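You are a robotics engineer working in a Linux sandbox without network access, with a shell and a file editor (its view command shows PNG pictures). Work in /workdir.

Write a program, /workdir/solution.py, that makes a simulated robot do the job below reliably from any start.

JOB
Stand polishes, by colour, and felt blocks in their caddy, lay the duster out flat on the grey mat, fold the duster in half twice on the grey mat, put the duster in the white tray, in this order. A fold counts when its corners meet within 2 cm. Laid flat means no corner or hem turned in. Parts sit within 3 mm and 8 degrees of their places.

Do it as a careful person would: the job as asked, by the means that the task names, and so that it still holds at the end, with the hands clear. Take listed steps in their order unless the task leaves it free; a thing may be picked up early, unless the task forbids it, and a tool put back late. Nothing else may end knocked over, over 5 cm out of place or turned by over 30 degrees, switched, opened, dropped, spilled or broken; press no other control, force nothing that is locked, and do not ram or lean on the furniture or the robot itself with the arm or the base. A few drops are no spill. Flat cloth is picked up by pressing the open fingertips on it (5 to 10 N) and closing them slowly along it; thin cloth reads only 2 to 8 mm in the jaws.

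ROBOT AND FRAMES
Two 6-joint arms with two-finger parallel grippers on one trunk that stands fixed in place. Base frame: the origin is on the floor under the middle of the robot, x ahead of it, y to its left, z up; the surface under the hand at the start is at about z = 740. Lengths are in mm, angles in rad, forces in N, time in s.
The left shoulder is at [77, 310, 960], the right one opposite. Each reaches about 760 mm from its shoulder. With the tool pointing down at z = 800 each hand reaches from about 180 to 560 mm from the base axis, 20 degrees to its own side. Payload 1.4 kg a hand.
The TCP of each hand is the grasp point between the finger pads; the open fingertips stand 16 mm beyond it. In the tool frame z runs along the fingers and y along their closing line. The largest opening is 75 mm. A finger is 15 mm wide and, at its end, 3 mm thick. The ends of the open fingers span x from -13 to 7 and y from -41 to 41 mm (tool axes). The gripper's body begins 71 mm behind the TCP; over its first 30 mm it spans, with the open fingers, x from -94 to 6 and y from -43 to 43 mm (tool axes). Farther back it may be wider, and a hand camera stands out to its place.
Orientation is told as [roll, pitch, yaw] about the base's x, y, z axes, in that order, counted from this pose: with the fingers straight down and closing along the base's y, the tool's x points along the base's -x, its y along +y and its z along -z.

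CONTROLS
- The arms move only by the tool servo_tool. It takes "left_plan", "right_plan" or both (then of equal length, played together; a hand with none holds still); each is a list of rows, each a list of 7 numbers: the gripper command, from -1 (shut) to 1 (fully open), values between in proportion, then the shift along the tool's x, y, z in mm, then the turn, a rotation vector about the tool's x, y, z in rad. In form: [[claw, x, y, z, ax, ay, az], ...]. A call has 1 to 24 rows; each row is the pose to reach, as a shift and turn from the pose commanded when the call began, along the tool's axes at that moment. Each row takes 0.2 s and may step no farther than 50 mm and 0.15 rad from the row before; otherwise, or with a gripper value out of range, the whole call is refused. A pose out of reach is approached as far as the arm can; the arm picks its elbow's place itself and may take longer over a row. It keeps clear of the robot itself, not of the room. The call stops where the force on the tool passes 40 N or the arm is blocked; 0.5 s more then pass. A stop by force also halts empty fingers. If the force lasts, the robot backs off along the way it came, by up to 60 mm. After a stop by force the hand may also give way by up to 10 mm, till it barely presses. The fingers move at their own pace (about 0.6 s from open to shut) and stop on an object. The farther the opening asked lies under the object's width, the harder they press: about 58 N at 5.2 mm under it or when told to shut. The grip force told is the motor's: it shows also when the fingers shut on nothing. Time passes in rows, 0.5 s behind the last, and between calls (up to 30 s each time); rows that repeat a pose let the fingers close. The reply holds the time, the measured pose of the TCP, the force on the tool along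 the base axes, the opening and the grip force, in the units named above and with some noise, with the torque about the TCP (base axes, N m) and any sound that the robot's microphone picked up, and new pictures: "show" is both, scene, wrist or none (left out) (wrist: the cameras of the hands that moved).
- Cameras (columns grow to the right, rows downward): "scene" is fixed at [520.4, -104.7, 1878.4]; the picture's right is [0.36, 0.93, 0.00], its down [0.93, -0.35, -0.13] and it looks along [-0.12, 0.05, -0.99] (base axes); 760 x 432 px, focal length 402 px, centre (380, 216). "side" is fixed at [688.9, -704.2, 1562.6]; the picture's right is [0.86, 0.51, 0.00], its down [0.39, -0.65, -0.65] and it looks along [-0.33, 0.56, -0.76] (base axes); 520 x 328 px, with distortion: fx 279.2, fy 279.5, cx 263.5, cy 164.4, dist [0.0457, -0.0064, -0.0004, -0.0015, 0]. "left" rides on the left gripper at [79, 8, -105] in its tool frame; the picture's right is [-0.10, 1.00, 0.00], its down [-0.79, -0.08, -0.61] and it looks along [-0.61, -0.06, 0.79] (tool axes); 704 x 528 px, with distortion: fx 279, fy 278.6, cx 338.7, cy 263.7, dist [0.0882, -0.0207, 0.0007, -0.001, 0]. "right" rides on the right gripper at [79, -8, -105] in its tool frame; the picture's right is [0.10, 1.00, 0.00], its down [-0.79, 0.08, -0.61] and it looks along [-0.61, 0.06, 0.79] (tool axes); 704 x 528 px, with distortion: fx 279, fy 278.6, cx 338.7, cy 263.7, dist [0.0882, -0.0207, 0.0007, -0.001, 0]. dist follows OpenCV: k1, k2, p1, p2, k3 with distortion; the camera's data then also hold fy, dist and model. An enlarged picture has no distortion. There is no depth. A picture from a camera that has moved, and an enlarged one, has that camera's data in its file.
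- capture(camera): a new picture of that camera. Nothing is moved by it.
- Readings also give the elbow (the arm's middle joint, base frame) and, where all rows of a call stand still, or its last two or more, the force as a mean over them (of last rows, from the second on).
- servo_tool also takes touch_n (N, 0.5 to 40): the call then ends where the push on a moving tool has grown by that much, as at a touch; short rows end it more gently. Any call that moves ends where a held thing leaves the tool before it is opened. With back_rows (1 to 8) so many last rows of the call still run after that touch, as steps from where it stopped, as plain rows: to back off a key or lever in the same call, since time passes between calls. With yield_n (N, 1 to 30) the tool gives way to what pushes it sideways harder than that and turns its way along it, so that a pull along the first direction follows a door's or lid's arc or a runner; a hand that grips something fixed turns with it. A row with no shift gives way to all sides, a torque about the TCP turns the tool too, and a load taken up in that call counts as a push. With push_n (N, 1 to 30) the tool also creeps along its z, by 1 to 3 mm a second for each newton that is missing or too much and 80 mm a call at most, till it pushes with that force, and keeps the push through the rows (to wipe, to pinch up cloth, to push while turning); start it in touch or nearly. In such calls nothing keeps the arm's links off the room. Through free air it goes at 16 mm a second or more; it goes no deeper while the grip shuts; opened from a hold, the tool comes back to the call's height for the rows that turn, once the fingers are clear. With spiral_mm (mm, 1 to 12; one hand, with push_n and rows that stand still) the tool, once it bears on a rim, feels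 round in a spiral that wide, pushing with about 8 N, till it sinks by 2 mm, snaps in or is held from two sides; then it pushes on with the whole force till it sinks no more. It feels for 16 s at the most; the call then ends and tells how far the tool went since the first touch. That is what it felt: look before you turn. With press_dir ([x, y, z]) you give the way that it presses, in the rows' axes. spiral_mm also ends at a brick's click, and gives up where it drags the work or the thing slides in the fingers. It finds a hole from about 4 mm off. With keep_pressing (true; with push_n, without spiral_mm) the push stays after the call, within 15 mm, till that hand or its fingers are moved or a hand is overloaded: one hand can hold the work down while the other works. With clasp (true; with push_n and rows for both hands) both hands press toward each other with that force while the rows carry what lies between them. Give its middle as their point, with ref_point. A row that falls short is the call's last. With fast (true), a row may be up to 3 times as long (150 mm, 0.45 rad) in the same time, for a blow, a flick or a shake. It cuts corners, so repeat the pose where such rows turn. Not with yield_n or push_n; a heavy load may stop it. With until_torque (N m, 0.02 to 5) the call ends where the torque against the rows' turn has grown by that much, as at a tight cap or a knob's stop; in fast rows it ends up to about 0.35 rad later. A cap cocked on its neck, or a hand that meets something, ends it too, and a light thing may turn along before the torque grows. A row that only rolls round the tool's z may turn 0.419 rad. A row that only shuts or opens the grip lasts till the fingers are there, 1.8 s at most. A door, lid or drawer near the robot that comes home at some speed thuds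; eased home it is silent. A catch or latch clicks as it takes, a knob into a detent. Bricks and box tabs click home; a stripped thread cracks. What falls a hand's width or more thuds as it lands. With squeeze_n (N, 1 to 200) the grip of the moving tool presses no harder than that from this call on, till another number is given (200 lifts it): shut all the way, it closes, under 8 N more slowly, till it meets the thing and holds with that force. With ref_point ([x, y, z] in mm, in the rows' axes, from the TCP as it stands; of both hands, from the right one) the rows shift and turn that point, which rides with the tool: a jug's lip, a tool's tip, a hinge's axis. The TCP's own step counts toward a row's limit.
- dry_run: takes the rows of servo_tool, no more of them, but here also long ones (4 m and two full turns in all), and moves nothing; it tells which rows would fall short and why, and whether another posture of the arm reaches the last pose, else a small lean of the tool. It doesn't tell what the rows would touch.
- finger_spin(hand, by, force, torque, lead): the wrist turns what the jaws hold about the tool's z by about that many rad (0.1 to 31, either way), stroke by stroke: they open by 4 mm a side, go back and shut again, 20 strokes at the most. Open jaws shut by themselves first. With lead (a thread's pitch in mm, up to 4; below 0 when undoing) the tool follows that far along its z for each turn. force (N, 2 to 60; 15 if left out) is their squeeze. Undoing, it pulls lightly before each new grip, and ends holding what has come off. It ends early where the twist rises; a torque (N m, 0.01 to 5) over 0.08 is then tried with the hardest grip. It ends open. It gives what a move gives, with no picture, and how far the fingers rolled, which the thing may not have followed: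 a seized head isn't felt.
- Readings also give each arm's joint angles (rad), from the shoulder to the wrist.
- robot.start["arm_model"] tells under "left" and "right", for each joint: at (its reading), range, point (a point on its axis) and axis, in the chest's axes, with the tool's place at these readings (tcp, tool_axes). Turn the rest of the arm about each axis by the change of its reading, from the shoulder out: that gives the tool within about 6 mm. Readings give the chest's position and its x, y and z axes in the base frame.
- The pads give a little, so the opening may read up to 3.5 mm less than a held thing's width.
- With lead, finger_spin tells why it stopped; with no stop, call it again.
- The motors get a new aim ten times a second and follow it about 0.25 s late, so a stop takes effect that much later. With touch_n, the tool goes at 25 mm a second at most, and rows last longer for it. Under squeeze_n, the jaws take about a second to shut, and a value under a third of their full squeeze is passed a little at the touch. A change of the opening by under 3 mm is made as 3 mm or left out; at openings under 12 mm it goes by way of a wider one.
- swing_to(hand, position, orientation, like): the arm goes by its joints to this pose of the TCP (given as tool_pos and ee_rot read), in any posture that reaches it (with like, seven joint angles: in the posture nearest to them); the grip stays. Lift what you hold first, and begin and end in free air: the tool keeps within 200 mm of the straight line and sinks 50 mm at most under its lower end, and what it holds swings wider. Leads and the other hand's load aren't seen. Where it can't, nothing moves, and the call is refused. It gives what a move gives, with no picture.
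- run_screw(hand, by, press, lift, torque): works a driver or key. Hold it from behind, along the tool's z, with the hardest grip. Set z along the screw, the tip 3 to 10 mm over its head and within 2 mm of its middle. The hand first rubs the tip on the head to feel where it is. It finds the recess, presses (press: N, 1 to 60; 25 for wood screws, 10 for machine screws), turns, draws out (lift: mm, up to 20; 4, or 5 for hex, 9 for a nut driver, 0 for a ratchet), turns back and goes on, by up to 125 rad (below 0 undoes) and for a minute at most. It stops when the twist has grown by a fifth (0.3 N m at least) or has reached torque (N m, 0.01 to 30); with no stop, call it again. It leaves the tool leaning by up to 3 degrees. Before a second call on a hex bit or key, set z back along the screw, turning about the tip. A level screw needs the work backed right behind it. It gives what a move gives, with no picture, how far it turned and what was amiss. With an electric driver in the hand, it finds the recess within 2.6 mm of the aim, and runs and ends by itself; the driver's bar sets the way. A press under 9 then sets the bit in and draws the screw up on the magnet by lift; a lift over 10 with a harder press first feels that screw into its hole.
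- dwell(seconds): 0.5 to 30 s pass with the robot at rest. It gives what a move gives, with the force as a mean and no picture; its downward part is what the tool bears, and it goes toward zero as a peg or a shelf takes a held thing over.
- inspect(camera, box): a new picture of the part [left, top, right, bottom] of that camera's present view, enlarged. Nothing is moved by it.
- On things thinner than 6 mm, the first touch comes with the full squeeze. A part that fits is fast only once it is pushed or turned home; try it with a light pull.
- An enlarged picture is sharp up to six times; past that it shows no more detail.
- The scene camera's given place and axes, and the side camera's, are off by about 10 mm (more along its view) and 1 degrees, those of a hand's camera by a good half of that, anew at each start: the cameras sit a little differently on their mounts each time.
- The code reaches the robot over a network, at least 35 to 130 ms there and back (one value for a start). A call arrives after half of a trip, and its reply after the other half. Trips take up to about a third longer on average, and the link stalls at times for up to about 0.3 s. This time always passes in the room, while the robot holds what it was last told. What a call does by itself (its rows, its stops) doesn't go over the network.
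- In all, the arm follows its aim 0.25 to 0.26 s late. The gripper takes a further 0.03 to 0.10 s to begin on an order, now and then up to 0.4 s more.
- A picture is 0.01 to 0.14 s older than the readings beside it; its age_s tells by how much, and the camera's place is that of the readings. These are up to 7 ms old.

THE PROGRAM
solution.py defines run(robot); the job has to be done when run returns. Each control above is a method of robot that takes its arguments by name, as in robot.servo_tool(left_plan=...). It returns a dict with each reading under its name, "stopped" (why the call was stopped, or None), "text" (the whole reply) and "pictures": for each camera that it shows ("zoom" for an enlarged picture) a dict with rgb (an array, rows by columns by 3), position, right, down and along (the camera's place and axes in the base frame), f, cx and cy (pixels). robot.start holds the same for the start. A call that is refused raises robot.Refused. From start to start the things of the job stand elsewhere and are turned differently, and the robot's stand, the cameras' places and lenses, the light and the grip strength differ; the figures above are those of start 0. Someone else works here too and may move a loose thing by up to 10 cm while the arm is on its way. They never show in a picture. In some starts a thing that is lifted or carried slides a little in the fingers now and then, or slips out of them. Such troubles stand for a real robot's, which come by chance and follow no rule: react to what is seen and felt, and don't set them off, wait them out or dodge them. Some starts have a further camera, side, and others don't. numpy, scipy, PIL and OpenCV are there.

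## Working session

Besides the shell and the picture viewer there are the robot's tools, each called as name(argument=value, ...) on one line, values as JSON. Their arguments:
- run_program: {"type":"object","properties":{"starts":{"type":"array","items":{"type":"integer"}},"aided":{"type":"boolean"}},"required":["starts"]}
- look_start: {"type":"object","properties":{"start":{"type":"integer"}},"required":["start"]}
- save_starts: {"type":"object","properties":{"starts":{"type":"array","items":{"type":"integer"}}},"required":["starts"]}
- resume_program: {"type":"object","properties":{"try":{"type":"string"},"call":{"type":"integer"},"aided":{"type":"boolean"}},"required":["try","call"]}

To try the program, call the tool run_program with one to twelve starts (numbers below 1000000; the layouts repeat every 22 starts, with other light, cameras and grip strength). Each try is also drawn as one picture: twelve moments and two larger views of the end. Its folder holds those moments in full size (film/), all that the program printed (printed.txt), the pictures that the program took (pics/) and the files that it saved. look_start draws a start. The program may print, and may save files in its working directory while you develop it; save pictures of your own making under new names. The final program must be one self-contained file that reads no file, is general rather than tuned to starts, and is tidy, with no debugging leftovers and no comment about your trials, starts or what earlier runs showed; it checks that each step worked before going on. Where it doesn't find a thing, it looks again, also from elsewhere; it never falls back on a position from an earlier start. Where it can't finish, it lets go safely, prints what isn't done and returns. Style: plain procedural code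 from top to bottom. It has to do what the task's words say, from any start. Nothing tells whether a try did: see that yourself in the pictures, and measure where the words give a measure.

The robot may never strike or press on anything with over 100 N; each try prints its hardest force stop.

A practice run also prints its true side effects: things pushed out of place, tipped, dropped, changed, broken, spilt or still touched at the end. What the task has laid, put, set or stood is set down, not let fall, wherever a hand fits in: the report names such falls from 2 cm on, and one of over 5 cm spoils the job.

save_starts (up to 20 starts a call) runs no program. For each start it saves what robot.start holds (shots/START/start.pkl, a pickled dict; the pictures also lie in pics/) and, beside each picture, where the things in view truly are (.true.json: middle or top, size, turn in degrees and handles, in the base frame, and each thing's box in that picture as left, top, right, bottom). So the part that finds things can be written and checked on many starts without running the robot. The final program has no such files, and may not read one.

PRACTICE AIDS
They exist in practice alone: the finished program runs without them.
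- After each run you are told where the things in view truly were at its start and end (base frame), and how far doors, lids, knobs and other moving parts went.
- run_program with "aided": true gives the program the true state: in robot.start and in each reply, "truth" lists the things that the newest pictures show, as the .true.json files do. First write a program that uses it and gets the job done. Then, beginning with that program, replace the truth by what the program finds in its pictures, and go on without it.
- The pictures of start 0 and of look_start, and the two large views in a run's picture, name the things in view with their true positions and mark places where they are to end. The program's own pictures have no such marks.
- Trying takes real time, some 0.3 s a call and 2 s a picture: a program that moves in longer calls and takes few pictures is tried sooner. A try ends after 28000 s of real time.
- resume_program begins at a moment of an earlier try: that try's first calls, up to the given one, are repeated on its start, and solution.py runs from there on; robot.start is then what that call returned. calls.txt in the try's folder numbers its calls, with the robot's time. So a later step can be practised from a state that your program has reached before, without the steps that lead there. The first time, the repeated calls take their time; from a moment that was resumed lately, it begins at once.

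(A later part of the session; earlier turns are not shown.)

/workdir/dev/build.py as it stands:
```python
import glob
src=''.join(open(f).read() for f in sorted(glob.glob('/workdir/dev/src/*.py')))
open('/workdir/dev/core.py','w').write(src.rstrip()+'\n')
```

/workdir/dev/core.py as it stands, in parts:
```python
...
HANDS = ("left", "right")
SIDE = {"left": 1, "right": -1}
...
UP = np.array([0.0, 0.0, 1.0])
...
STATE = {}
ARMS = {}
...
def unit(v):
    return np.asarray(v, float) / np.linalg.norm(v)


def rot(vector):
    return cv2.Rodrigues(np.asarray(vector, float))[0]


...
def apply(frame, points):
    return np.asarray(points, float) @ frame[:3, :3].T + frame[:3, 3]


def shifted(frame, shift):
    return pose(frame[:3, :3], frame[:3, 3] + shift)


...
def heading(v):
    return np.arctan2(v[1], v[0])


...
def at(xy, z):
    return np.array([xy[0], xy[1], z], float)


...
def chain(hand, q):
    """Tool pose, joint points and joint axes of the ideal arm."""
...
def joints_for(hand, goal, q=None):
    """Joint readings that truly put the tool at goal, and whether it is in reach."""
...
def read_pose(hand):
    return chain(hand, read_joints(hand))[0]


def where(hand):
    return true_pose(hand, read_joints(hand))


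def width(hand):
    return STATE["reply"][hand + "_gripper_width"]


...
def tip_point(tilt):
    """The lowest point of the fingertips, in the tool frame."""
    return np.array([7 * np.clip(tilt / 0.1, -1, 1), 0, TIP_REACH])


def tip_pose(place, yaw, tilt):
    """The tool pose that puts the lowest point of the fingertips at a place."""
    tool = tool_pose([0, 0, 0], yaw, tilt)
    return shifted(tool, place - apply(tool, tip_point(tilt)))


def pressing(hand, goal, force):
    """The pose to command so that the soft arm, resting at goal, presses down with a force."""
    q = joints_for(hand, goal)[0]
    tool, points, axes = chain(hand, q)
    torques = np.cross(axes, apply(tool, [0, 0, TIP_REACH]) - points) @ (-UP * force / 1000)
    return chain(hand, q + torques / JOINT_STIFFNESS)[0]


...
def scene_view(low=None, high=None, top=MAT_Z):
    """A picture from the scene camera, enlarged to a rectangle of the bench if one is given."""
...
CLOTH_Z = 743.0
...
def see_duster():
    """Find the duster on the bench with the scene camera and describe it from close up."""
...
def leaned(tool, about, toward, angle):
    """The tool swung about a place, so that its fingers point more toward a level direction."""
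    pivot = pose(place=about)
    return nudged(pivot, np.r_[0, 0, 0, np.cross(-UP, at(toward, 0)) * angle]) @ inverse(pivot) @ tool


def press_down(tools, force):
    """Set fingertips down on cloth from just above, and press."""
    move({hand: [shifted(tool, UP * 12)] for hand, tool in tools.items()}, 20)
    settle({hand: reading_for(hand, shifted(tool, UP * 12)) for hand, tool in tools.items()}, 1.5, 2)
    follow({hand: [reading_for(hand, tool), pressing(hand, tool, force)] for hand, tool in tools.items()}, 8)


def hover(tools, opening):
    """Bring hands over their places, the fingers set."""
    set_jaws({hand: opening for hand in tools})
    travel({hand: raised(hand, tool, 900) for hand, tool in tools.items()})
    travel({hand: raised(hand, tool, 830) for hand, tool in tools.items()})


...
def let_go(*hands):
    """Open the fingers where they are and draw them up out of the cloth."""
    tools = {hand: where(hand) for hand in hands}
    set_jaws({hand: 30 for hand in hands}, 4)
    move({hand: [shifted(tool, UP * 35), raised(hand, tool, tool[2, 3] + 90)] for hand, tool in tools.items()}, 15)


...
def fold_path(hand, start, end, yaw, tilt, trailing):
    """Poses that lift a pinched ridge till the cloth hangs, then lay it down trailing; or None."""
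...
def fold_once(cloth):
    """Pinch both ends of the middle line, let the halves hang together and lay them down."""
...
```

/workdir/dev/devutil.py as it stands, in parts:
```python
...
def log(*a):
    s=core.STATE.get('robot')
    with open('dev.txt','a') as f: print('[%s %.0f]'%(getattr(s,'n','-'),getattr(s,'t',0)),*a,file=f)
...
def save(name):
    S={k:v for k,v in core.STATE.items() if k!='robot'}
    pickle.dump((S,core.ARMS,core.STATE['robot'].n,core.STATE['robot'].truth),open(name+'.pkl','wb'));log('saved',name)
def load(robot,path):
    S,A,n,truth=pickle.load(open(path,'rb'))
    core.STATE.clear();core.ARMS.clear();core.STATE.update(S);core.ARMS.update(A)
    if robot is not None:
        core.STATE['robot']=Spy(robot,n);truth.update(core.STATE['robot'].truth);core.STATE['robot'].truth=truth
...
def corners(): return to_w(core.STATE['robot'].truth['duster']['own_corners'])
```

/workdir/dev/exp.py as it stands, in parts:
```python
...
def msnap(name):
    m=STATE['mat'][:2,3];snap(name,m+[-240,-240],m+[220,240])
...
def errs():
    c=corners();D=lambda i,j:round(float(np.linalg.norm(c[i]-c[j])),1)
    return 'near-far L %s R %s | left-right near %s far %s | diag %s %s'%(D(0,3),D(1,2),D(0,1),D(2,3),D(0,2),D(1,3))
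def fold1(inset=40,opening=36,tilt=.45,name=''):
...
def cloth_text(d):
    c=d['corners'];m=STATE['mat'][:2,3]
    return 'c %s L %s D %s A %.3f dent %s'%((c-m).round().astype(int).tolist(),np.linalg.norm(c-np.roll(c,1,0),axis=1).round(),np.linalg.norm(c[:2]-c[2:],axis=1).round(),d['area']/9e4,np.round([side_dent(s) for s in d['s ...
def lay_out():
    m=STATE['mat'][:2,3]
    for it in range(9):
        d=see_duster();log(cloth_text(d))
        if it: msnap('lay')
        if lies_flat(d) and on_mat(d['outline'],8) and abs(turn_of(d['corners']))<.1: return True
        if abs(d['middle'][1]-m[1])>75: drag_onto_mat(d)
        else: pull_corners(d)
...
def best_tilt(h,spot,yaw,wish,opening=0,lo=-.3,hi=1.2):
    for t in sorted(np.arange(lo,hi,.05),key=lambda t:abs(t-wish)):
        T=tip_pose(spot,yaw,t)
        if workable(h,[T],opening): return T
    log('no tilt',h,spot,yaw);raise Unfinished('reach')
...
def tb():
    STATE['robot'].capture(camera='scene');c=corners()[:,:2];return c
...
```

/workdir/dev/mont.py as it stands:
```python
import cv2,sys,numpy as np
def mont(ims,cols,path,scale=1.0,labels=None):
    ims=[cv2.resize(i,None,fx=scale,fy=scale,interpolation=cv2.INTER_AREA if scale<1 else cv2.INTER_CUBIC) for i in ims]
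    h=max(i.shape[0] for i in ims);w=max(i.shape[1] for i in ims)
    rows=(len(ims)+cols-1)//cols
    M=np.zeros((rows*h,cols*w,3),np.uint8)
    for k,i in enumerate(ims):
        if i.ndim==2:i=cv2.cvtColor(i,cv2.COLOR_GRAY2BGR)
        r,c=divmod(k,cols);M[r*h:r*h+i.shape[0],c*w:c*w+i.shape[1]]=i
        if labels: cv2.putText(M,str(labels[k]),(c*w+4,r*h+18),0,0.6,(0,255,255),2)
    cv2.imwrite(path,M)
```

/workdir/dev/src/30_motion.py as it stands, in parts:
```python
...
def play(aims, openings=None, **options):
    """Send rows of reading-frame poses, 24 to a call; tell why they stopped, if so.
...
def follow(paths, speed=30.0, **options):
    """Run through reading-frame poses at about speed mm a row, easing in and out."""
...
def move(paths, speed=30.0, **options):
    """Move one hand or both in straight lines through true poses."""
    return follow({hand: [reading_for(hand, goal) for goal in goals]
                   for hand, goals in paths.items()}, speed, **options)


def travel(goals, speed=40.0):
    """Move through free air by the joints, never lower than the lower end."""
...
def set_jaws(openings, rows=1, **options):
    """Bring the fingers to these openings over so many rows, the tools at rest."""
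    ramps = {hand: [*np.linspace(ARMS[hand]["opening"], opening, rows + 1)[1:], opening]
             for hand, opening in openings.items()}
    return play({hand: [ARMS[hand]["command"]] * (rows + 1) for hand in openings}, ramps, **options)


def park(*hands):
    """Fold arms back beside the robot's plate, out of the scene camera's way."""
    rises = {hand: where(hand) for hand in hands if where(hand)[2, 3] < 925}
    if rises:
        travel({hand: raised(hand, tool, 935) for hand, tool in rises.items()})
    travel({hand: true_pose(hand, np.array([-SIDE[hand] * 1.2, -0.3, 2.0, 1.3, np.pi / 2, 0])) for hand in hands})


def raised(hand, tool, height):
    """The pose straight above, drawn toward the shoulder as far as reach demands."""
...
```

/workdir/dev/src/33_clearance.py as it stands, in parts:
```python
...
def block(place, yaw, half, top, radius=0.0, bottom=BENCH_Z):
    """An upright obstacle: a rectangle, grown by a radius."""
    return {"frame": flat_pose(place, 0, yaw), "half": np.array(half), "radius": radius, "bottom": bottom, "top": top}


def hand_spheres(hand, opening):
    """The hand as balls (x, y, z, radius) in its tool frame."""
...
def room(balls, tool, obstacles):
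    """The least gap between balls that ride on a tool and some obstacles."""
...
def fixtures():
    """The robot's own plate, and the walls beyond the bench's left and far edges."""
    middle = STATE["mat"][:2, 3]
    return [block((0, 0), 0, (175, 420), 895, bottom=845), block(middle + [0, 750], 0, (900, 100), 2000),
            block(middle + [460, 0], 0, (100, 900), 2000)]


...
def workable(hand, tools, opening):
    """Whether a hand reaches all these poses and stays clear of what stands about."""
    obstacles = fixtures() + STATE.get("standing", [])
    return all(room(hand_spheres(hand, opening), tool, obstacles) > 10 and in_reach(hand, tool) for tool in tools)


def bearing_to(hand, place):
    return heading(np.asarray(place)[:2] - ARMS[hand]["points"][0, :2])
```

```bash
cd /workdir; ls runs/039_start9/pics | tail -12 | tr '\n' ' '; ls runs/039_start9/*.png; grep -E "PT|F2|F1| T " runs/039_start{9,7}/dev.txt | cut -d']' -f2 | cut -c1-140; python3 - <<'E'
import cv2,glob,numpy as np
fs=sorted(glob.glob('runs/039_start9/pics/*zoom.png'));print(len(fs))
ims=[cv2.imread(f) for f in (fs[-2],fs[-1])];print([i.shape for i in ims])
h=560
cv2.imwrite('out/a.png',np.hstack([cv2.resize(i,(int(i.shape[1]*h/i.shape[0]),h),interpolation=cv2.INTER_AREA) for i in ims]))
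E
```

```text
214_scene.json 214_scene.png 215_scene.json 215_scene.png 216_zoom.json 216_zoom.png 227_scene.json 227_scene.png 238_scene.json 238_scene.png 239_zoom.json 239_zoom.png runs/039_start9/film.png
runs/039_start9/s01_lay.png
runs/039_start9/s02_lay.png
runs/039_start9/s03_fold1.png
runs/039_start9/s04_turned.png
runs/039_start9/s05_fold2.png
 F1 near-far L 7.1 R 5.5 | left-right near 303.8 far 300.2 | diag 304.5 299.5
 T near-far L 5.2 R 4.6 | left-right near 291.4 far 289.8 | diag 292.6 288.6
 PT0 B-T [[3, -3
 PT L op 44 F 6: WL 2.7 WR 3.8 d 1.6 T 14 B-T [[7, -3
 PT L op 44 F 6: WL 2.7 WR 3.8 d -0.5 T 12 B-T [[5, -4
 PT L op 44 F 6: WL 2.9 WR 6.3 d 1.0 T 14 B-T [[6, -2
 PT L op 44 F 6: WL 2.7 WR 3.8 d 0.5 T 12 B-T [[7, -7
 F2 near-far L 10.7 R 20.5 | left-right near 22.5 far 15.6 | diag 22.8 14.6
 F1 near-far L 9.2 R 5.4 | left-right near 303.7 far 301.1 | diag 303.4 301.3
 T near-far L 8.3 R 5.5 | left-right near 294.3 far 294.2 | diag 295.6 292.8
 PT0 B-T [[2, -7
 PT R op 44 F 6: WL 5.9 WR 2.2 d 5.9 T 13 B-T [[6, -6
 PT R op 44 F 6: WL 7.0 WR 5.3 d 5.1 T 19 B-T [[10, -1
 PT R op 44 F 6: WL 3.1 WR 4.8 d 4.4 T 18 B-T [[13, 6
 F2 near-far L 15.2 R 15.2 | left-right near 19.2 far 7.1 | diag 17.3 18.5
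16
[(432, 760, 3), (432, 760, 3)]
```

View /workdir/out/a.png

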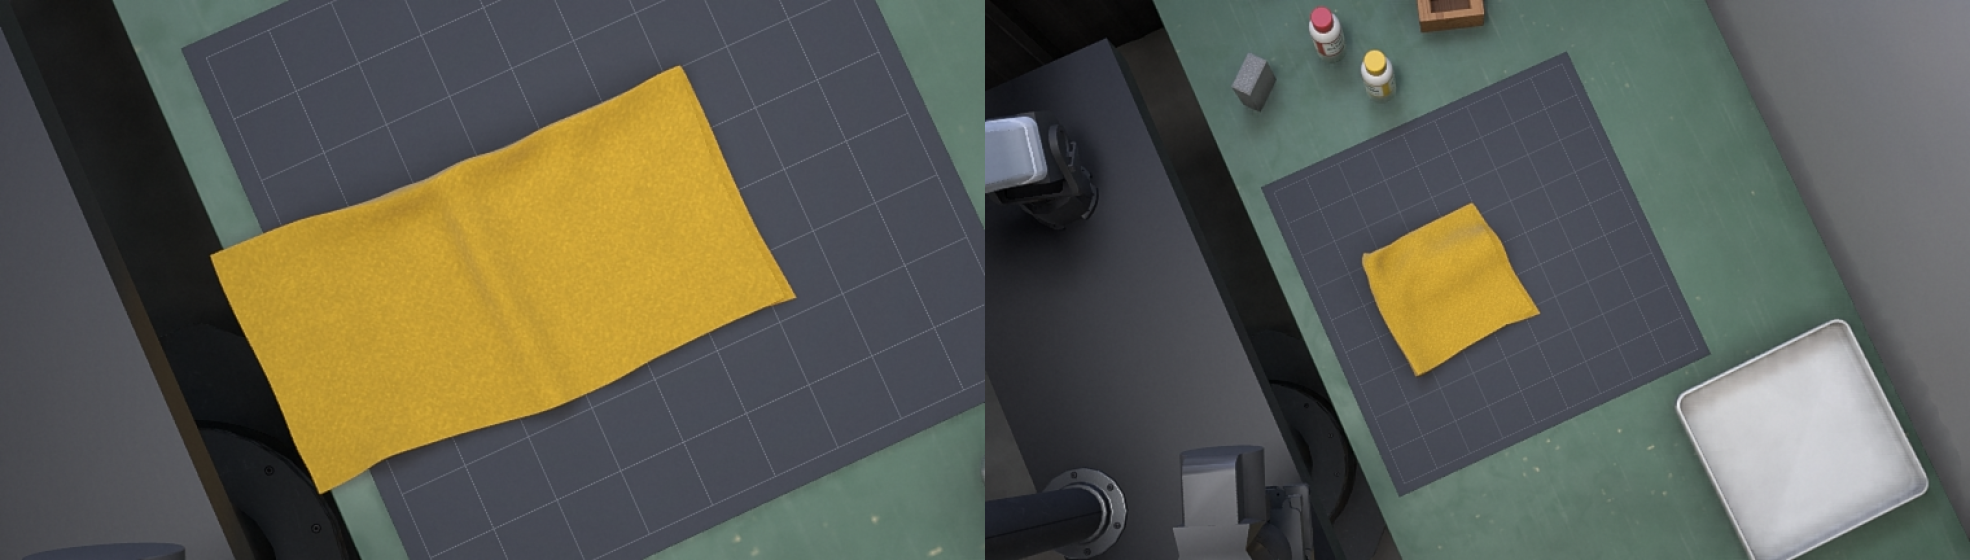

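```bash
cd /workdir; for d in $(ls runs | sort -V | head -22); do echo "$d: $(ls runs/$d | grep -E '^s[0-9]' | sed 's/.png//;s/s[0-9]*_//' | tr '\n' ' ' | cut -c1-110) $(grep -h 'near-far' runs/$d/dev.txt 2>/dev/null | head -1 | cut -d']' -f2- | cut -c1-40)"; done
```

```text
003_start3:  
004_start4:  
004_start11:  
004_start15:  
005_start0:  
005_start3:  
005_start17:  
006_start15: start down shut up up there there open end  
007_start15: start p0 flat p1 p1 over r1 r1 fold1  
008_start15: v0a v0b v0up v0open v0end v1a v1b v1up v1open v1end v2a v2b v2up v2open v2end v3a v3b v3up v3open v3end  
009_start9: v0 v1 v2 v3 v4 v5 v6 v7 v8  
009_start14: v0 v1 v2 v3 v4 v5 v6 v7 v8  
009_start15: v0 v1 v2 v3 v4 v5 v6 v7 v8  
010_start15: v0 v0 v0 v0 v0 v0 v1 v1 v1 v1 v1 v1 v2 v2 v2 v2 v2 v2 v3 v3 v3 v3 v3 v3  
011_start15: laid p p up up dn dn fold1  
012_start3: before d d laid  
012_start4: before d d laid  
012_start9: before d d laid  
012_start11: before d d laid  
012_start14: before d d laid  
012_start15: before d d laid  
013_start15: s s smooth s s smooth  
```

```bash
cd /workdir/dev; python3 - <<'E'
from mont import *
import glob
fs=sorted(glob.glob('../runs/007_start15/s[0-9]*.png'))[2:]+sorted(glob.glob('../runs/008_start15/s[0-9]*.png'))[:5]
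mont([cv2.resize(cv2.imread(f),(400,300),interpolation=cv2.INTER_AREA) for f in fs],4,'/workdir/out/a.png',.85,[f.split('/')[-1][4:-4] for f in fs])
E
grep -h corners ../runs/007_start15/dev.txt | tail -1
```

```text
[98 159] fold1 corners [[-178, 191, 1], [-196, -109, 1], [-198, -89, 4], [-148, 178, 6]] 766.0 0.47
```

View /workdir/out/a.png

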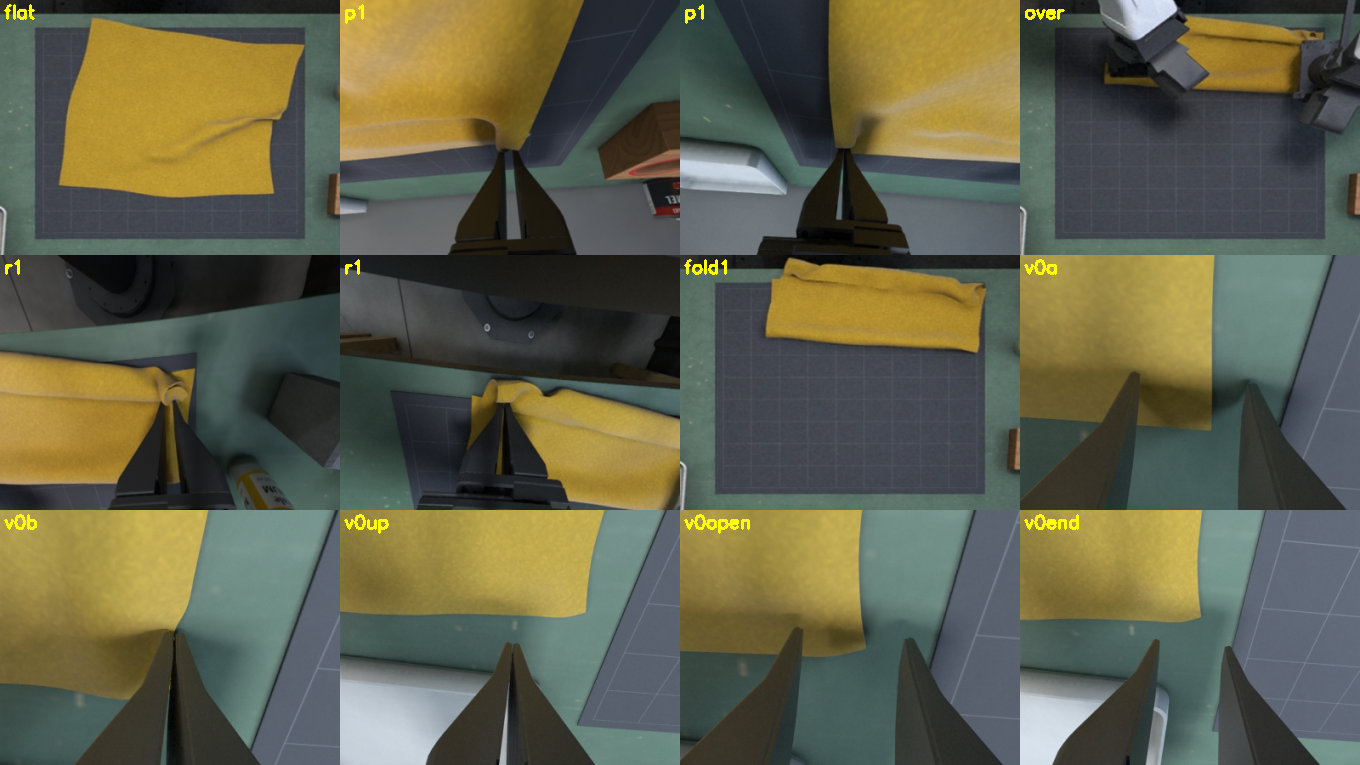

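```bash
cd /workdir/dev; python3 - <<'E'
import re
p='src/33_clearance.py';s=open(p).read()
s=s.replace('''    """The robot's own plate, and the walls beyond the bench's left and far edges."""
    middle = STATE["mat"][:2, 3]
    return [block((0, 0), 0, (175, 420), 895, bottom=845), block(middle + [0, 750], 0, (900, 100), 2000),
            block(middle + [460, 0], 0, (100, 900), 2000)]''','''    """The robot's own trunk and shoulders, and the walls beyond the bench's left and far edges."""
    middle = STATE["mat"][:2, 3]
    return [block((0, 0), 0, (175, 420), 895), block((0, 0), 0, (125, 370), 1050),
            block(middle + [0, 750], 0, (900, 100), 2000), block(middle + [460, 0], 0, (100, 900), 2000)]''')
s=s.replace('''def bearing_to''','''def arm_spheres(hand, tool, opening):
    """A hand and its forearm as balls (x, y, z, radius) in the room."""
    balls, points = hand_spheres(hand, opening), chain(hand, joints_for(hand, tool)[0])[1]
    forearm = [[*points[3] + (points[2] - points[3]) * share, 48] for share in np.linspace(0, 1, 8)]
    return np.vstack([np.c_[apply(tool, balls[:, :3]), balls[:, 3]], forearm])


def gap_between_arms(tools, opening):
    a, b = (arm_spheres(hand, tools[hand], opening) for hand in HANDS)
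    return (np.linalg.norm(a[:, None, :3] - b[None, :, :3], axis=2) - a[:, None, 3] - b[None, :, 3]).min()


def bearing_to''')
open(p,'w').write(s)
E
python3 build.py; cat > e2.py <<'E'
from exp import *
def sliding_paths(hand,spots):
    for swing in (0,.4,-.4,.8,-.8,1.2,-1.2):
        path=[]
        for p in spots:
            tools=(tip_pose(at(p,CLOTH_Z+1),bearing_to(hand,p)-SIDE[hand]*swing,t) for t in (.55,.65,.45,.72,.35,.25))
            path.append(next((T for T in tools if workable(hand,[T],0)),None))
            if path[-1] is None: break
        else: yield swing,path
def plan_turn(d,along=120,across=50,ex=-15):
    m=STATE['mat'][:2,3];c=d['corners']
    u=unit(c[2]+c[3]-c[0]-c[1]);n=np.array([u[1],-u[0]]);total=-heading(u)
    goal=np.array([m[0]+ex,np.clip(55,m[1]-70,m[1]+70)]);best=None
    P={}
    for h in HANDS:
        r=SIDE[h]*(u*along-n*across)
        P[h]=list(sliding_paths(h,[d['middle']+(goal-d['middle'])*[min(1,s*2.5),s**3]+rot(UP*total*s)[:2,:2]@r for s in np.linspace(0,1,9)]))
    opts=[(min(min(gap_between_arms({'left':a[k],'right':b[k]},0) for k in (6,8)),70)-12*(abs(sa)+abs(sb)),sa,sb,a,b) for sa,a in P['left'] for sb,b in P['right']]
    return max(opts,key=lambda o:o[0]) if opts else [len(P[h]) for h in HANDS]
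def turn3(force=5,**k):
    d=see_duster();sc,sa,sb,a,b=plan_turn(d,**k);log('turn',round(sc),sa,sb);P={'left':a,'right':b}
    hover({h:P[h][0] for h in HANDS},0);press_down({h:P[h][0] for h in HANDS},force)
    follow({h:[pressing(h,T,force) for T in P[h][1:]] for h in HANDS},10)
    move({h:[P[h][-1],shifted(P[h][-1],UP*30)] for h in HANDS},8);park(*HANDS);msnap('turned');log('T',errs());log(cloth_text(see_duster()))
def tipxy(h,tilt=.62): return apply(where(h),tip_point(tilt))[:2]
def rollof(h): 
    y=where(h)[:3,1];return np.degrees(y[2]*np.sign(y[0]))
def mirror(p,a,b):
    n=unit(b-a)[::-1]*[1,-1];return p-2*((p-a)@n)*n
REC=[]
def ptrial2(op=44,force=6,opl=50,ins=18,insl=20,rate=4.5,final=False,tilt=.62,endx=-110,level=False,bias={'left':0,'right':0}):
    m=STATE['mat'][:2,3];d=see_duster();c=d['corners'];c0=corners()[:,:2]
    tr=unit(c[1]-c[0]);across=np.array([-tr[1],tr[0]]);mids={'right':c[:2].mean(0),'left':.6*c[:2].mean(0)+.4*c[2:].mean(0)}
    G={};P={};O={'left':opl,'right':op};S={}
    for h,side in (('right',d['sides'][0]),('left',d['sides'][2])):
        inw=-SIDE[h]*across;st=S[h]=side[np.abs((side-mids[h])@tr-bias[h]).argmin()]+inw*(ins if h=='right' else insl)
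        G[h]=best_tilt(h,at(st,744),heading(inw),tilt,O[h],.5,.76)
    set_jaws(O);travel({h:raised(h,shifted(G[h],at(SIDE[h]*across*40,0)),900) for h in HANDS});travel({h:raised(h,shifted(G[h],at(SIDE[h]*across*10,0)),830) for h in HANDS})
    press_down(G,force)
    r0=[rollof(h) for h in HANDS]
    if level:
        for _ in range(2):
            play({h:[leaned(ARMS[h]['command'],apply(read_pose(h),[0,0,16]),tr,-np.radians(rollof(h)))] for h in HANDS})
    r1=[rollof(h) for h in HANDS];t0={h:tipxy(h) for h in HANDS};w0=[width(h) for h in HANDS]
    for h in HANDS: set_jaws({h:0},int(op/rate))
    t1={h:tipxy(h) for h in HANDS};r2=[rollof(h) for h in HANDS]
    v=scene_view(d['outline'].min(0)-25,d['outline'].max(0)+25);c1=tb()
    far=np.argsort(-c0[:,0]);B=[i for i in far if i in (0,1)];T=[i for i in far if i in (2,3)]
    g=(c1-c0)@tr
    pe=[c1[X[0]]-mirror(c1[X[1]],t1['left'],t1['right']) for X in (B,T)]
    txt='PT W %.1f %.1f roll %s %s tip0 %s tip1 %s gB %s gT %s pred %s'%(width('left'),width('right'),np.array(r0),np.array(r1),np.array([(t0[h]-S[h])@tr for h in HANDS]),np.array([(t1[h]-S[h])@tr for h in HANDS]),g[B].round(),g[T].round(),np.round(pe).astype(int).tolist())
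    rec=dict(view=v,before=d,c0=c0,c1=c1,t0=t0,t1=t1,S=S,r=[r0,r1,r2],w=[w0,[width(h) for h in HANDS]],tools={h:where(h) for h in HANDS},B=B,T=T,m=m,tr=tr);REC.append(rec)
    ok=2.3<width('right')<6.5 and width('left')>1.5
    if ok and (final==1 or final==2 and np.abs(pe).max()<8):
        for h in HANDS: P[h]=fold_path(h,S[h],S[h]+[m[0]+endx-d['middle'][0],0],heading(-SIDE[h]*across),tilt,tr)
        move({h:[shifted(G[h],UP*15)] for h in HANDS},10);move(P,15);rec['down']=tb();let_go(*HANDS);final=True
    else:
        final=False;set_jaws({h:O[h]+6 for h in HANDS},8);move({h:[shifted(G[h],UP*40)] for h in HANDS},10)
    move({h:[shifted(where(h),at(SIDE[h]*across*60,20))] for h in HANDS});park(*HANDS)
    e=rec['end']=tb();rec['final']=final
    log(txt,'B-T',np.round([e[B[0]]-e[T[0]],e[B[1]]-e[T[1]]]).astype(int).tolist())
    if final: msnap('fold2');log('F2 got',np.round([e[X[0]]-e[X[1]] for X in (B,T)]).astype(int).tolist(),'max %.1f'%max(np.linalg.norm(a-b) for a in e for b in e));save('fold2')
    pickle.dump(REC,open('rec.pkl','wb'))
    return final
E
cat > t1.py <<'E'
from e2 import *
for s in (1,2,3,5,7,9,11,15,16,17):
    load(None,'../runs/039_start%d/fold1.pkl'%s);m=STATE['mat'][:2,3]
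    c=m+np.array([[-125,-150],[25,-150],[25,150],[-125,150]]);t=time.time()
    print(s,m,plan_turn({'corners':c,'middle':c.mean(0)})[:3],round(time.time()-t,1))
E
python3 t1.py
```

```text
1 [472. -34.] (70, 0, 0) 3.7
2 [436. 138.] (70, 0, 0) 2.9
3 [468.  62.] (70, 0, 0) 3.5
5 [428. 170.] (70, 0, 0) 2.5
7 [488. 130.] (70, 0, 0) 3.7
9 [428.  94.] (70, 0, 0) 2.7
11 [472. -34.] (70, 0, 0) 3.8
15 [420.  22.] (70, 0, 0) 2.8
16 [428.   6.] (70, 0, 0) 2.7
17 [456. 178.] (70, 0, 0) 4.2
```

```bash
cd /workdir; cat > solution.py <<'E'
import sys,os; sys.path.insert(0,'/workdir/dev')
from e2 import *
def run(robot):
    s=int(os.getcwd().split('start')[-1]);k=[1,2,3,5,7,9,11,15,16,17].index(s)
    cal(robot)
    if not lay_out(): return
    save('laid')
    fold_once(see_duster());msnap('fold1');log('F1',errs());save('fold1')
    turn3();save('turned')
    e=tb();log('PT0 B-T',np.round([e[0]-e[3],e[1]-e[2]]).astype(int).tolist())
    for i in range(4):
        if ptrial2(level=k%2==1,final=2 if i<2 else 1): break
E
```

```text
(no output)
```

run_program(starts=[1,2,3,5,7,9,11,15,16,17], aided=true)

```text
start 1: the program ran to its end; ended at 336 s after 171 calls; force stops 0; side effects: none; picture: runs/041_start1/film.png
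truly, at the start (base frame, mm): polish caddy middle [568.0, 323.0, 757.0], turned -109.0 degrees; coarse polish middle [425.0, 316.0, 786.0], turned 13.0 degrees; medium polish middle [385.0, 208.0, 786.0], turned 0.0 degrees; fine polish middle [366.0, 272.0, 786.0], turned -140.0 degrees; felt block middle [437.0, 439.0, 772.0], turned -112.0 degrees; felt block middle [294.0, 265.0, 772.0], turned 75.0 degrees; duster middle [391.0, -354.0, 740.0], its own corners [[244.0, -189.0, 735.0], [239.0, -490.0, 716.0], [530.0, -512.0, 741.0], [546.0, -211.0, 745.0]], 100% lying open; grey mat top [475.0, -30.0, 742.0], turned -90.0 degrees; white tray top [661.0, -379.0, 744.0], turned -86.0 degrees; tray middle [661.0, -379.0, 752.0], turned -86.0 degrees
truly, at the end (base frame, mm): polish caddy middle [568.0, 323.0, 757.0], turned -109.0 degrees; coarse polish middle [425.0, 316.0, 786.0], turned 13.0 degrees; medium polish middle [385.0, 208.0, 786.0], turned 0.0 degrees; fine polish middle [366.0, 272.0, 786.0], turned -140.0 degrees; felt block middle [437.0, 439.0, 772.0], turned -112.0 degrees; felt block middle [294.0, 265.0, 772.0], turned 75.0 degrees; duster middle [427.0, 40.0, 749.0], its own corners [[512.0, -29.0, 743.0], [505.0, -16.0, 743.0], [498.0, -22.0, 743.0], [503.0, -26.0, 749.0]], 26% lying open; grey mat top [475.0, -30.0, 742.0], turned -90.0 degrees; white tray top [661.0, -379.0, 744.0], turned -86.0 degrees

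start 2: the program ran to its end; ended at 417 s after 214 calls; force stops 0; side effects: none; picture: runs/041_start2/film.png
truly, at the start (base frame, mm): polish caddy middle [528.0, 469.0, 757.0], turned -79.0 degrees; coarse polish middle [329.0, 467.0, 786.0], turned -139.0 degrees; medium polish middle [348.0, 402.0, 786.0], turned 11.0 degrees; fine polish middle [424.0, 612.0, 786.0], turned 8.0 degrees; felt block middle [352.0, 632.0, 772.0], turned 163.0 degrees; felt block middle [259.0, 403.0, 772.0], turned 5.0 degrees; duster middle [345.0, -204.0, 741.0], its own corners [[193.0, -43.0, 736.0], [187.0, -345.0, 730.0], [488.0, -359.0, 741.0], [496.0, -57.0, 746.0]], 100% lying open; grey mat top [425.0, 120.0, 742.0], turned -90.0 degrees; white tray top [633.0, -188.0, 744.0], turned -73.0 degrees; tray middle [633.0, -188.0, 752.0], turned -73.0 degrees
truly, at the end (base frame, mm): polish caddy middle [528.0, 469.0, 757.0], turned -79.0 degrees; coarse polish middle [329.0, 467.0, 786.0], turned -139.0 degrees; medium polish middle [348.0, 402.0, 786.0], turned 11.0 degrees; fine polish middle [424.0, 612.0, 786.0], turned 8.0 degrees; felt block middle [352.0, 632.0, 772.0], turned 163.0 degrees; felt block middle [259.0, 403.0, 772.0], turned 5.0 degrees; duster middle [371.0, 69.0, 745.0], its own corners [[539.0, 61.0, 743.0], [264.0, -51.0, 744.0], [297.0, -57.0, 743.0], [526.0, 55.0, 746.0]], 50% lying open; grey mat top [425.0, 120.0, 742.0], turned -90.0 degrees; white tray top [633.0, -188.0, 744.0], turned -73.0 degrees

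start 3: the program ran to its end; ended at 291 s after 155 calls; force stops 0; side effects: none; picture: runs/041_start3/film.png
truly, at the start (base frame, mm): polish caddy middle [589.0, 420.0, 757.0], turned 112.0 degrees; coarse polish middle [455.0, 392.0, 786.0], turned -70.0 degrees; medium polish middle [458.0, 278.0, 787.0], turned 126.0 degrees; fine polish middle [385.0, 570.0, 786.0], turned -64.0 degrees; felt block middle [318.0, 472.0, 772.0], turned 108.0 degrees; felt block middle [353.0, 387.0, 772.0], turned -59.0 degrees; duster middle [388.0, -279.0, 740.0], its own corners [[237.0, -125.0, 720.0], [238.0, -426.0, 728.0], [538.0, -427.0, 741.0], [533.0, -125.0, 742.0]], 100% lying open; grey mat top [475.0, 70.0, 742.0], turned -90.0 degrees; white tray top [687.0, -272.0, 744.0], turned -82.0 degrees
truly, at the end (base frame, mm): polish caddy middle [589.0, 420.0, 757.0], turned 112.0 degrees; coarse polish middle [455.0, 392.0, 786.0], turned -70.0 degrees; medium polish middle [460.0, 282.0, 786.0], turned 126.0 degrees; fine polish middle [385.0, 570.0, 786.0], turned -64.0 degrees; felt block middle [318.0, 472.0, 772.0], turned 108.0 degrees; felt block middle [353.0, 387.0, 772.0], turned -59.0 degrees; duster middle [430.0, 71.0, 747.0], its own corners [[517.0, 2.0, 743.0], [510.0, 20.0, 743.0], [500.0, 12.0, 743.0], [510.0, 3.0, 745.0]], 29% lying open; grey mat top [475.0, 70.0, 742.0], turned -90.0 degrees; white tray top [687.0, -272.0, 744.0], turned -82.0 degrees

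start 5: the program ran to its end; ended at 432 s after 218 calls; force stops 0; side effects: none; picture: runs/041_start5/film.png
truly, at the start (base frame, mm): polish caddy middle [496.0, 501.0, 757.0], turned -97.0 degrees; coarse polish middle [398.0, 559.0, 786.0], turned 70.0 degrees; medium polish middle [373.0, 433.0, 786.0], turned 101.0 degrees; fine polish middle [336.0, 500.0, 786.0], turned -142.0 degrees; felt block middle [281.0, 608.0, 772.0], turned -58.0 degrees; felt block middle [265.0, 412.0, 772.0], turned -84.0 degrees; duster middle [357.0, -162.0, 741.0], its own corners [[203.0, -3.0, 741.0], [199.0, -304.0, 741.0], [503.0, -314.0, 741.0], [506.0, -14.0, 744.0]], 100% lying open; grey mat top [425.0, 170.0, 742.0], turned -90.0 degrees; white tray top [615.0, -155.0, 744.0], turned -88.0 degrees; tray middle [615.0, -155.0, 752.0], turned -88.0 degrees
truly, at the end (base frame, mm): polish caddy middle [496.0, 501.0, 757.0], turned -97.0 degrees; coarse polish middle [398.0, 559.0, 786.0], turned 70.0 degrees; medium polish middle [373.0, 433.0, 786.0], turned 101.0 degrees; fine polish middle [336.0, 500.0, 786.0], turned -142.0 degrees; felt block middle [281.0, 608.0, 772.0], turned -58.0 degrees; felt block middle [265.0, 412.0, 772.0], turned -84.0 degrees; duster middle [369.0, 101.0, 745.0], its own corners [[528.0, 55.0, 743.0], [229.0, 23.0, 744.0], [266.0, 4.0, 743.0], [512.0, 37.0, 744.0]], 51% lying open; grey mat top [425.0, 170.0, 742.0], turned -90.0 degrees; white tray top [615.0, -155.0, 744.0], turned -88.0 degrees

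start 7: the program ran to its end; ended at 423 s after 194 calls; force stops 0; side effects: none; picture: runs/041_start7/film.png
truly, at the start (base frame, mm): polish caddy middle [581.0, 479.0, 757.0], turned -109.0 degrees; coarse polish middle [408.0, 454.0, 786.0], turned 50.0 degrees; medium polish middle [449.0, 345.0, 786.0], turned 28.0 degrees; fine polish middle [425.0, 568.0, 786.0], turned 168.0 degrees; felt block middle [321.0, 576.0, 772.0], turned 9.0 degrees; felt block middle [315.0, 399.0, 772.0], turned 22.0 degrees; duster middle [399.0, -238.0, 742.0], its own corners [[263.0, -64.0, 743.0], [237.0, -363.0, 718.0], [529.0, -403.0, 741.0], [562.0, -117.0, 741.0]], 100% lying open; grey mat top [475.0, 120.0, 742.0], turned -90.0 degrees; white tray top [671.0, -224.0, 744.0], turned -64.0 degrees
truly, at the end (base frame, mm): polish caddy middle [581.0, 479.0, 757.0], turned -109.0 degrees; coarse polish middle [408.0, 454.0, 786.0], turned 50.0 degrees; medium polish middle [449.0, 345.0, 786.0], turned 28.0 degrees; fine polish middle [425.0, 568.0, 786.0], turned 168.0 degrees; felt block middle [321.0, 576.0, 772.0], turned 9.0 degrees; felt block middle [315.0, 399.0, 772.0], turned 22.0 degrees; duster middle [433.0, 51.0, 749.0], its own corners [[522.0, -17.0, 743.0], [523.0, 17.0, 745.0], [520.0, 1.0, 743.0], [485.0, -40.0, 744.0]], 29% lying open; grey mat top [475.0, 120.0, 742.0], turned -90.0 degrees; white tray top [671.0, -224.0, 744.0], turned -64.0 degrees

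start 9: the program ran to its end; ended at 461 s after 213 calls; force stops 0; side effects: none; picture: runs/041_start9/film.png
truly, at the start (base frame, mm): polish caddy middle [543.0, 451.0, 757.0], turned -108.0 degrees; coarse polish middle [373.0, 373.0, 786.0], turned -140.0 degrees; medium polish middle [405.0, 307.0, 786.0], turned -84.0 degrees; fine polish middle [308.0, 565.0, 786.0], turned -32.0 degrees; felt block middle [340.0, 494.0, 772.0], turned 58.0 degrees; felt block middle [278.0, 361.0, 772.0], turned 131.0 degrees; duster middle [349.0, -351.0, 741.0], its own corners [[188.0, -199.0, 735.0], [197.0, -501.0, 741.0], [501.0, -496.0, 741.0], [491.0, -195.0, 742.0]], 100% lying open; grey mat top [425.0, 70.0, 742.0], turned -90.0 degrees; white tray top [657.0, -248.0, 744.0], turned -89.0 degrees
truly, at the end (base frame, mm): polish caddy middle [543.0, 451.0, 757.0], turned -108.0 degrees; coarse polish middle [373.0, 373.0, 786.0], turned -140.0 degrees; medium polish middle [405.0, 307.0, 786.0], turned -84.0 degrees; fine polish middle [308.0, 565.0, 786.0], turned -32.0 degrees; felt block middle [340.0, 494.0, 772.0], turned 58.0 degrees; felt block middle [278.0, 361.0, 772.0], turned 131.0 degrees; duster middle [372.0, 27.0, 745.0], its own corners [[534.0, -31.0, 743.0], [239.0, -56.0, 743.0], [237.0, -56.0, 745.0], [523.0, -34.0, 746.0]], 51% lying open; grey mat top [425.0, 70.0, 742.0], turned -90.0 degrees; white tray top [657.0, -248.0, 744.0], turned -89.0 degrees

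start 11: the program ran to its end; ended at 385 s after 188 calls; force stops 0; side effects: none; picture: runs/041_start11/film.png
truly, at the start (base frame, mm): polish caddy middle [552.0, 415.0, 757.0], turned 69.0 degrees; coarse polish middle [384.0, 261.0, 786.0], turned 53.0 degrees; medium polish middle [501.0, 232.0, 786.0], turned 94.0 degrees; fine polish middle [396.0, 328.0, 786.0], turned -80.0 degrees; felt block middle [312.0, 366.0, 772.0], turned 100.0 degrees; felt block middle [329.0, 229.0, 772.0], turned 177.0 degrees; duster middle [390.0, -365.0, 740.0], its own corners [[238.0, -207.0, 728.0], [237.0, -509.0, 727.0], [537.0, -516.0, 741.0], [538.0, -214.0, 744.0]], 100% lying open; grey mat top [475.0, -30.0, 742.0], turned -90.0 degrees; white tray top [663.0, -352.0, 744.0], turned -90.0 degrees
truly, at the end (base frame, mm): polish caddy middle [552.0, 415.0, 757.0], turned 69.0 degrees; coarse polish middle [383.0, 261.0, 786.0], turned 54.0 degrees; medium polish middle [503.0, 231.0, 786.0], turned 96.0 degrees; fine polish middle [396.0, 328.0, 786.0], turned -80.0 degrees; felt block middle [312.0, 366.0, 772.0], turned 100.0 degrees; felt block middle [329.0, 229.0, 772.0], turned 177.0 degrees; duster middle [422.0, 27.0, 748.0], its own corners [[497.0, -60.0, 743.0], [495.0, -31.0, 743.0], [476.0, -37.0, 743.0], [470.0, -70.0, 744.0]], 29% lying open; grey mat top [475.0, -30.0, 742.0], turned -90.0 degrees; white tray top [663.0, -352.0, 744.0], turned -90.0 degrees

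start 15: the program ran to its end; ended at 387 s after 200 calls; force stops 0; side effects: none; picture: runs/041_start15/film.png
truly, at the start (base frame, mm): polish caddy middle [541.0, 361.0, 757.0], turned 87.0 degrees; coarse polish middle [432.0, 414.0, 786.0], turned -63.0 degrees; medium polish middle [353.0, 265.0, 786.0], turned 44.0 degrees; fine polish middle [367.0, 396.0, 786.0], turned 45.0 degrees; felt block middle [357.0, 524.0, 772.0], turned 155.0 degrees; felt block middle [280.0, 295.0, 772.0], turned 79.0 degrees; duster middle [352.0, -344.0, 741.0], its own corners [[195.0, -187.0, 740.0], [196.0, -489.0, 740.0], [500.0, -494.0, 741.0], [499.0, -192.0, 742.0]], 100% lying open; grey mat top [425.0, 20.0, 742.0], turned -90.0 degrees; white tray top [654.0, -319.0, 744.0], turned -93.0 degrees
truly, at the end (base frame, mm): polish caddy middle [541.0, 361.0, 757.0], turned 87.0 degrees; coarse polish middle [432.0, 414.0, 786.0], turned -63.0 degrees; medium polish middle [353.0, 265.0, 786.0], turned 44.0 degrees; fine polish middle [367.0, 396.0, 786.0], turned 45.0 degrees; felt block middle [357.0, 524.0, 772.0], turned 155.0 degrees; felt block middle [280.0, 295.0, 772.0], turned 79.0 degrees; duster middle [373.0, 79.0, 752.0], its own corners [[488.0, 76.0, 743.0], [475.0, 87.0, 743.0], [436.0, -3.0, 743.0], [442.0, 17.0, 745.0]], 28% lying open; grey mat top [425.0, 20.0, 742.0], turned -90.0 degrees; white tray top [654.0, -319.0, 744.0], turned -93.0 degrees

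start 16: the program ran to its end; ended at 399 s after 206 calls; force stops 0; side effects: none; picture: runs/041_start16/film.png
truly, at the start (base frame, mm): polish caddy middle [532.0, 384.0, 757.0], turned -87.0 degrees; coarse polish middle [416.0, 338.0, 786.0], turned 100.0 degrees; medium polish middle [412.0, 267.0, 786.0], turned 71.0 degrees; fine polish middle [465.0, 550.0, 786.0], turned 46.0 degrees; felt block middle [344.0, 400.0, 772.0], turned -5.0 degrees; felt block middle [249.0, 352.0, 772.0], turned 44.0 degrees; duster middle [346.0, -309.0, 741.0], its own corners [[185.0, -161.0, 726.0], [198.0, -463.0, 741.0], [502.0, -451.0, 741.0], [484.0, -150.0, 746.0]], 100% lying open; grey mat top [425.0, 20.0, 742.0], turned -90.0 degrees; white tray top [610.0, -291.0, 744.0], turned -83.0 degrees
truly, at the end (base frame, mm): polish caddy middle [532.0, 384.0, 757.0], turned -87.0 degrees; coarse polish middle [416.0, 338.0, 786.0], turned 100.0 degrees; medium polish middle [413.0, 269.0, 786.0], turned 71.0 degrees; fine polish middle [465.0, 550.0, 786.0], turned 46.0 degrees; felt block middle [344.0, 400.0, 772.0], turned -5.0 degrees; felt block middle [249.0, 352.0, 772.0], turned 44.0 degrees; duster middle [377.0, 66.0, 750.0], its own corners [[470.0, 7.0, 744.0], [461.0, 14.0, 743.0], [453.0, 3.0, 743.0], [443.0, 23.0, 749.0]], 26% lying open; grey mat top [425.0, 20.0, 742.0], turned -90.0 degrees; white tray top [610.0, -291.0, 744.0], turned -83.0 degrees

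start 17: the program ran to its end; ended at 409 s after 213 calls; force stops 0; side effects: none; picture: runs/041_start17/film.png
truly, at the start (base frame, mm): polish caddy middle [547.0, 505.0, 757.0], turned -78.0 degrees; coarse polish middle [371.0, 515.0, 786.0], turned 88.0 degrees; medium polish middle [374.0, 378.0, 786.0], turned -178.0 degrees; fine polish middle [378.0, 587.0, 786.0], turned -29.0 degrees; felt block middle [310.0, 519.0, 772.0], turned -108.0 degrees; felt block middle [445.0, 428.0, 772.0], turned -136.0 degrees; duster middle [393.0, -177.0, 740.0], its own corners [[241.0, -16.0, 735.0], [237.0, -318.0, 727.0], [537.0, -331.0, 741.0], [543.0, -30.0, 742.0]], 100% lying open; grey mat top [475.0, 170.0, 742.0], turned -90.0 degrees; white tray top [660.0, -178.0, 744.0], turned -83.0 degrees
truly, at the end (base frame, mm): polish caddy middle [547.0, 505.0, 757.0], turned -78.0 degrees; coarse polish middle [371.0, 515.0, 786.0], turned 88.0 degrees; medium polish middle [374.0, 378.0, 786.0], turned -178.0 degrees; fine polish middle [378.0, 587.0, 786.0], turned -29.0 degrees; felt block middle [310.0, 519.0, 772.0], turned -108.0 degrees; felt block middle [445.0, 428.0, 772.0], turned -136.0 degrees; duster middle [430.0, 111.0, 745.0], its own corners [[597.0, 96.0, 743.0], [316.0, 3.0, 744.0], [330.0, -8.0, 743.0], [583.0, 79.0, 745.0]], 52% lying open; grey mat top [475.0, 170.0, 742.0], turned -90.0 degrees; white tray top [660.0, -178.0, 744.0], turned -83.0 degrees
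```

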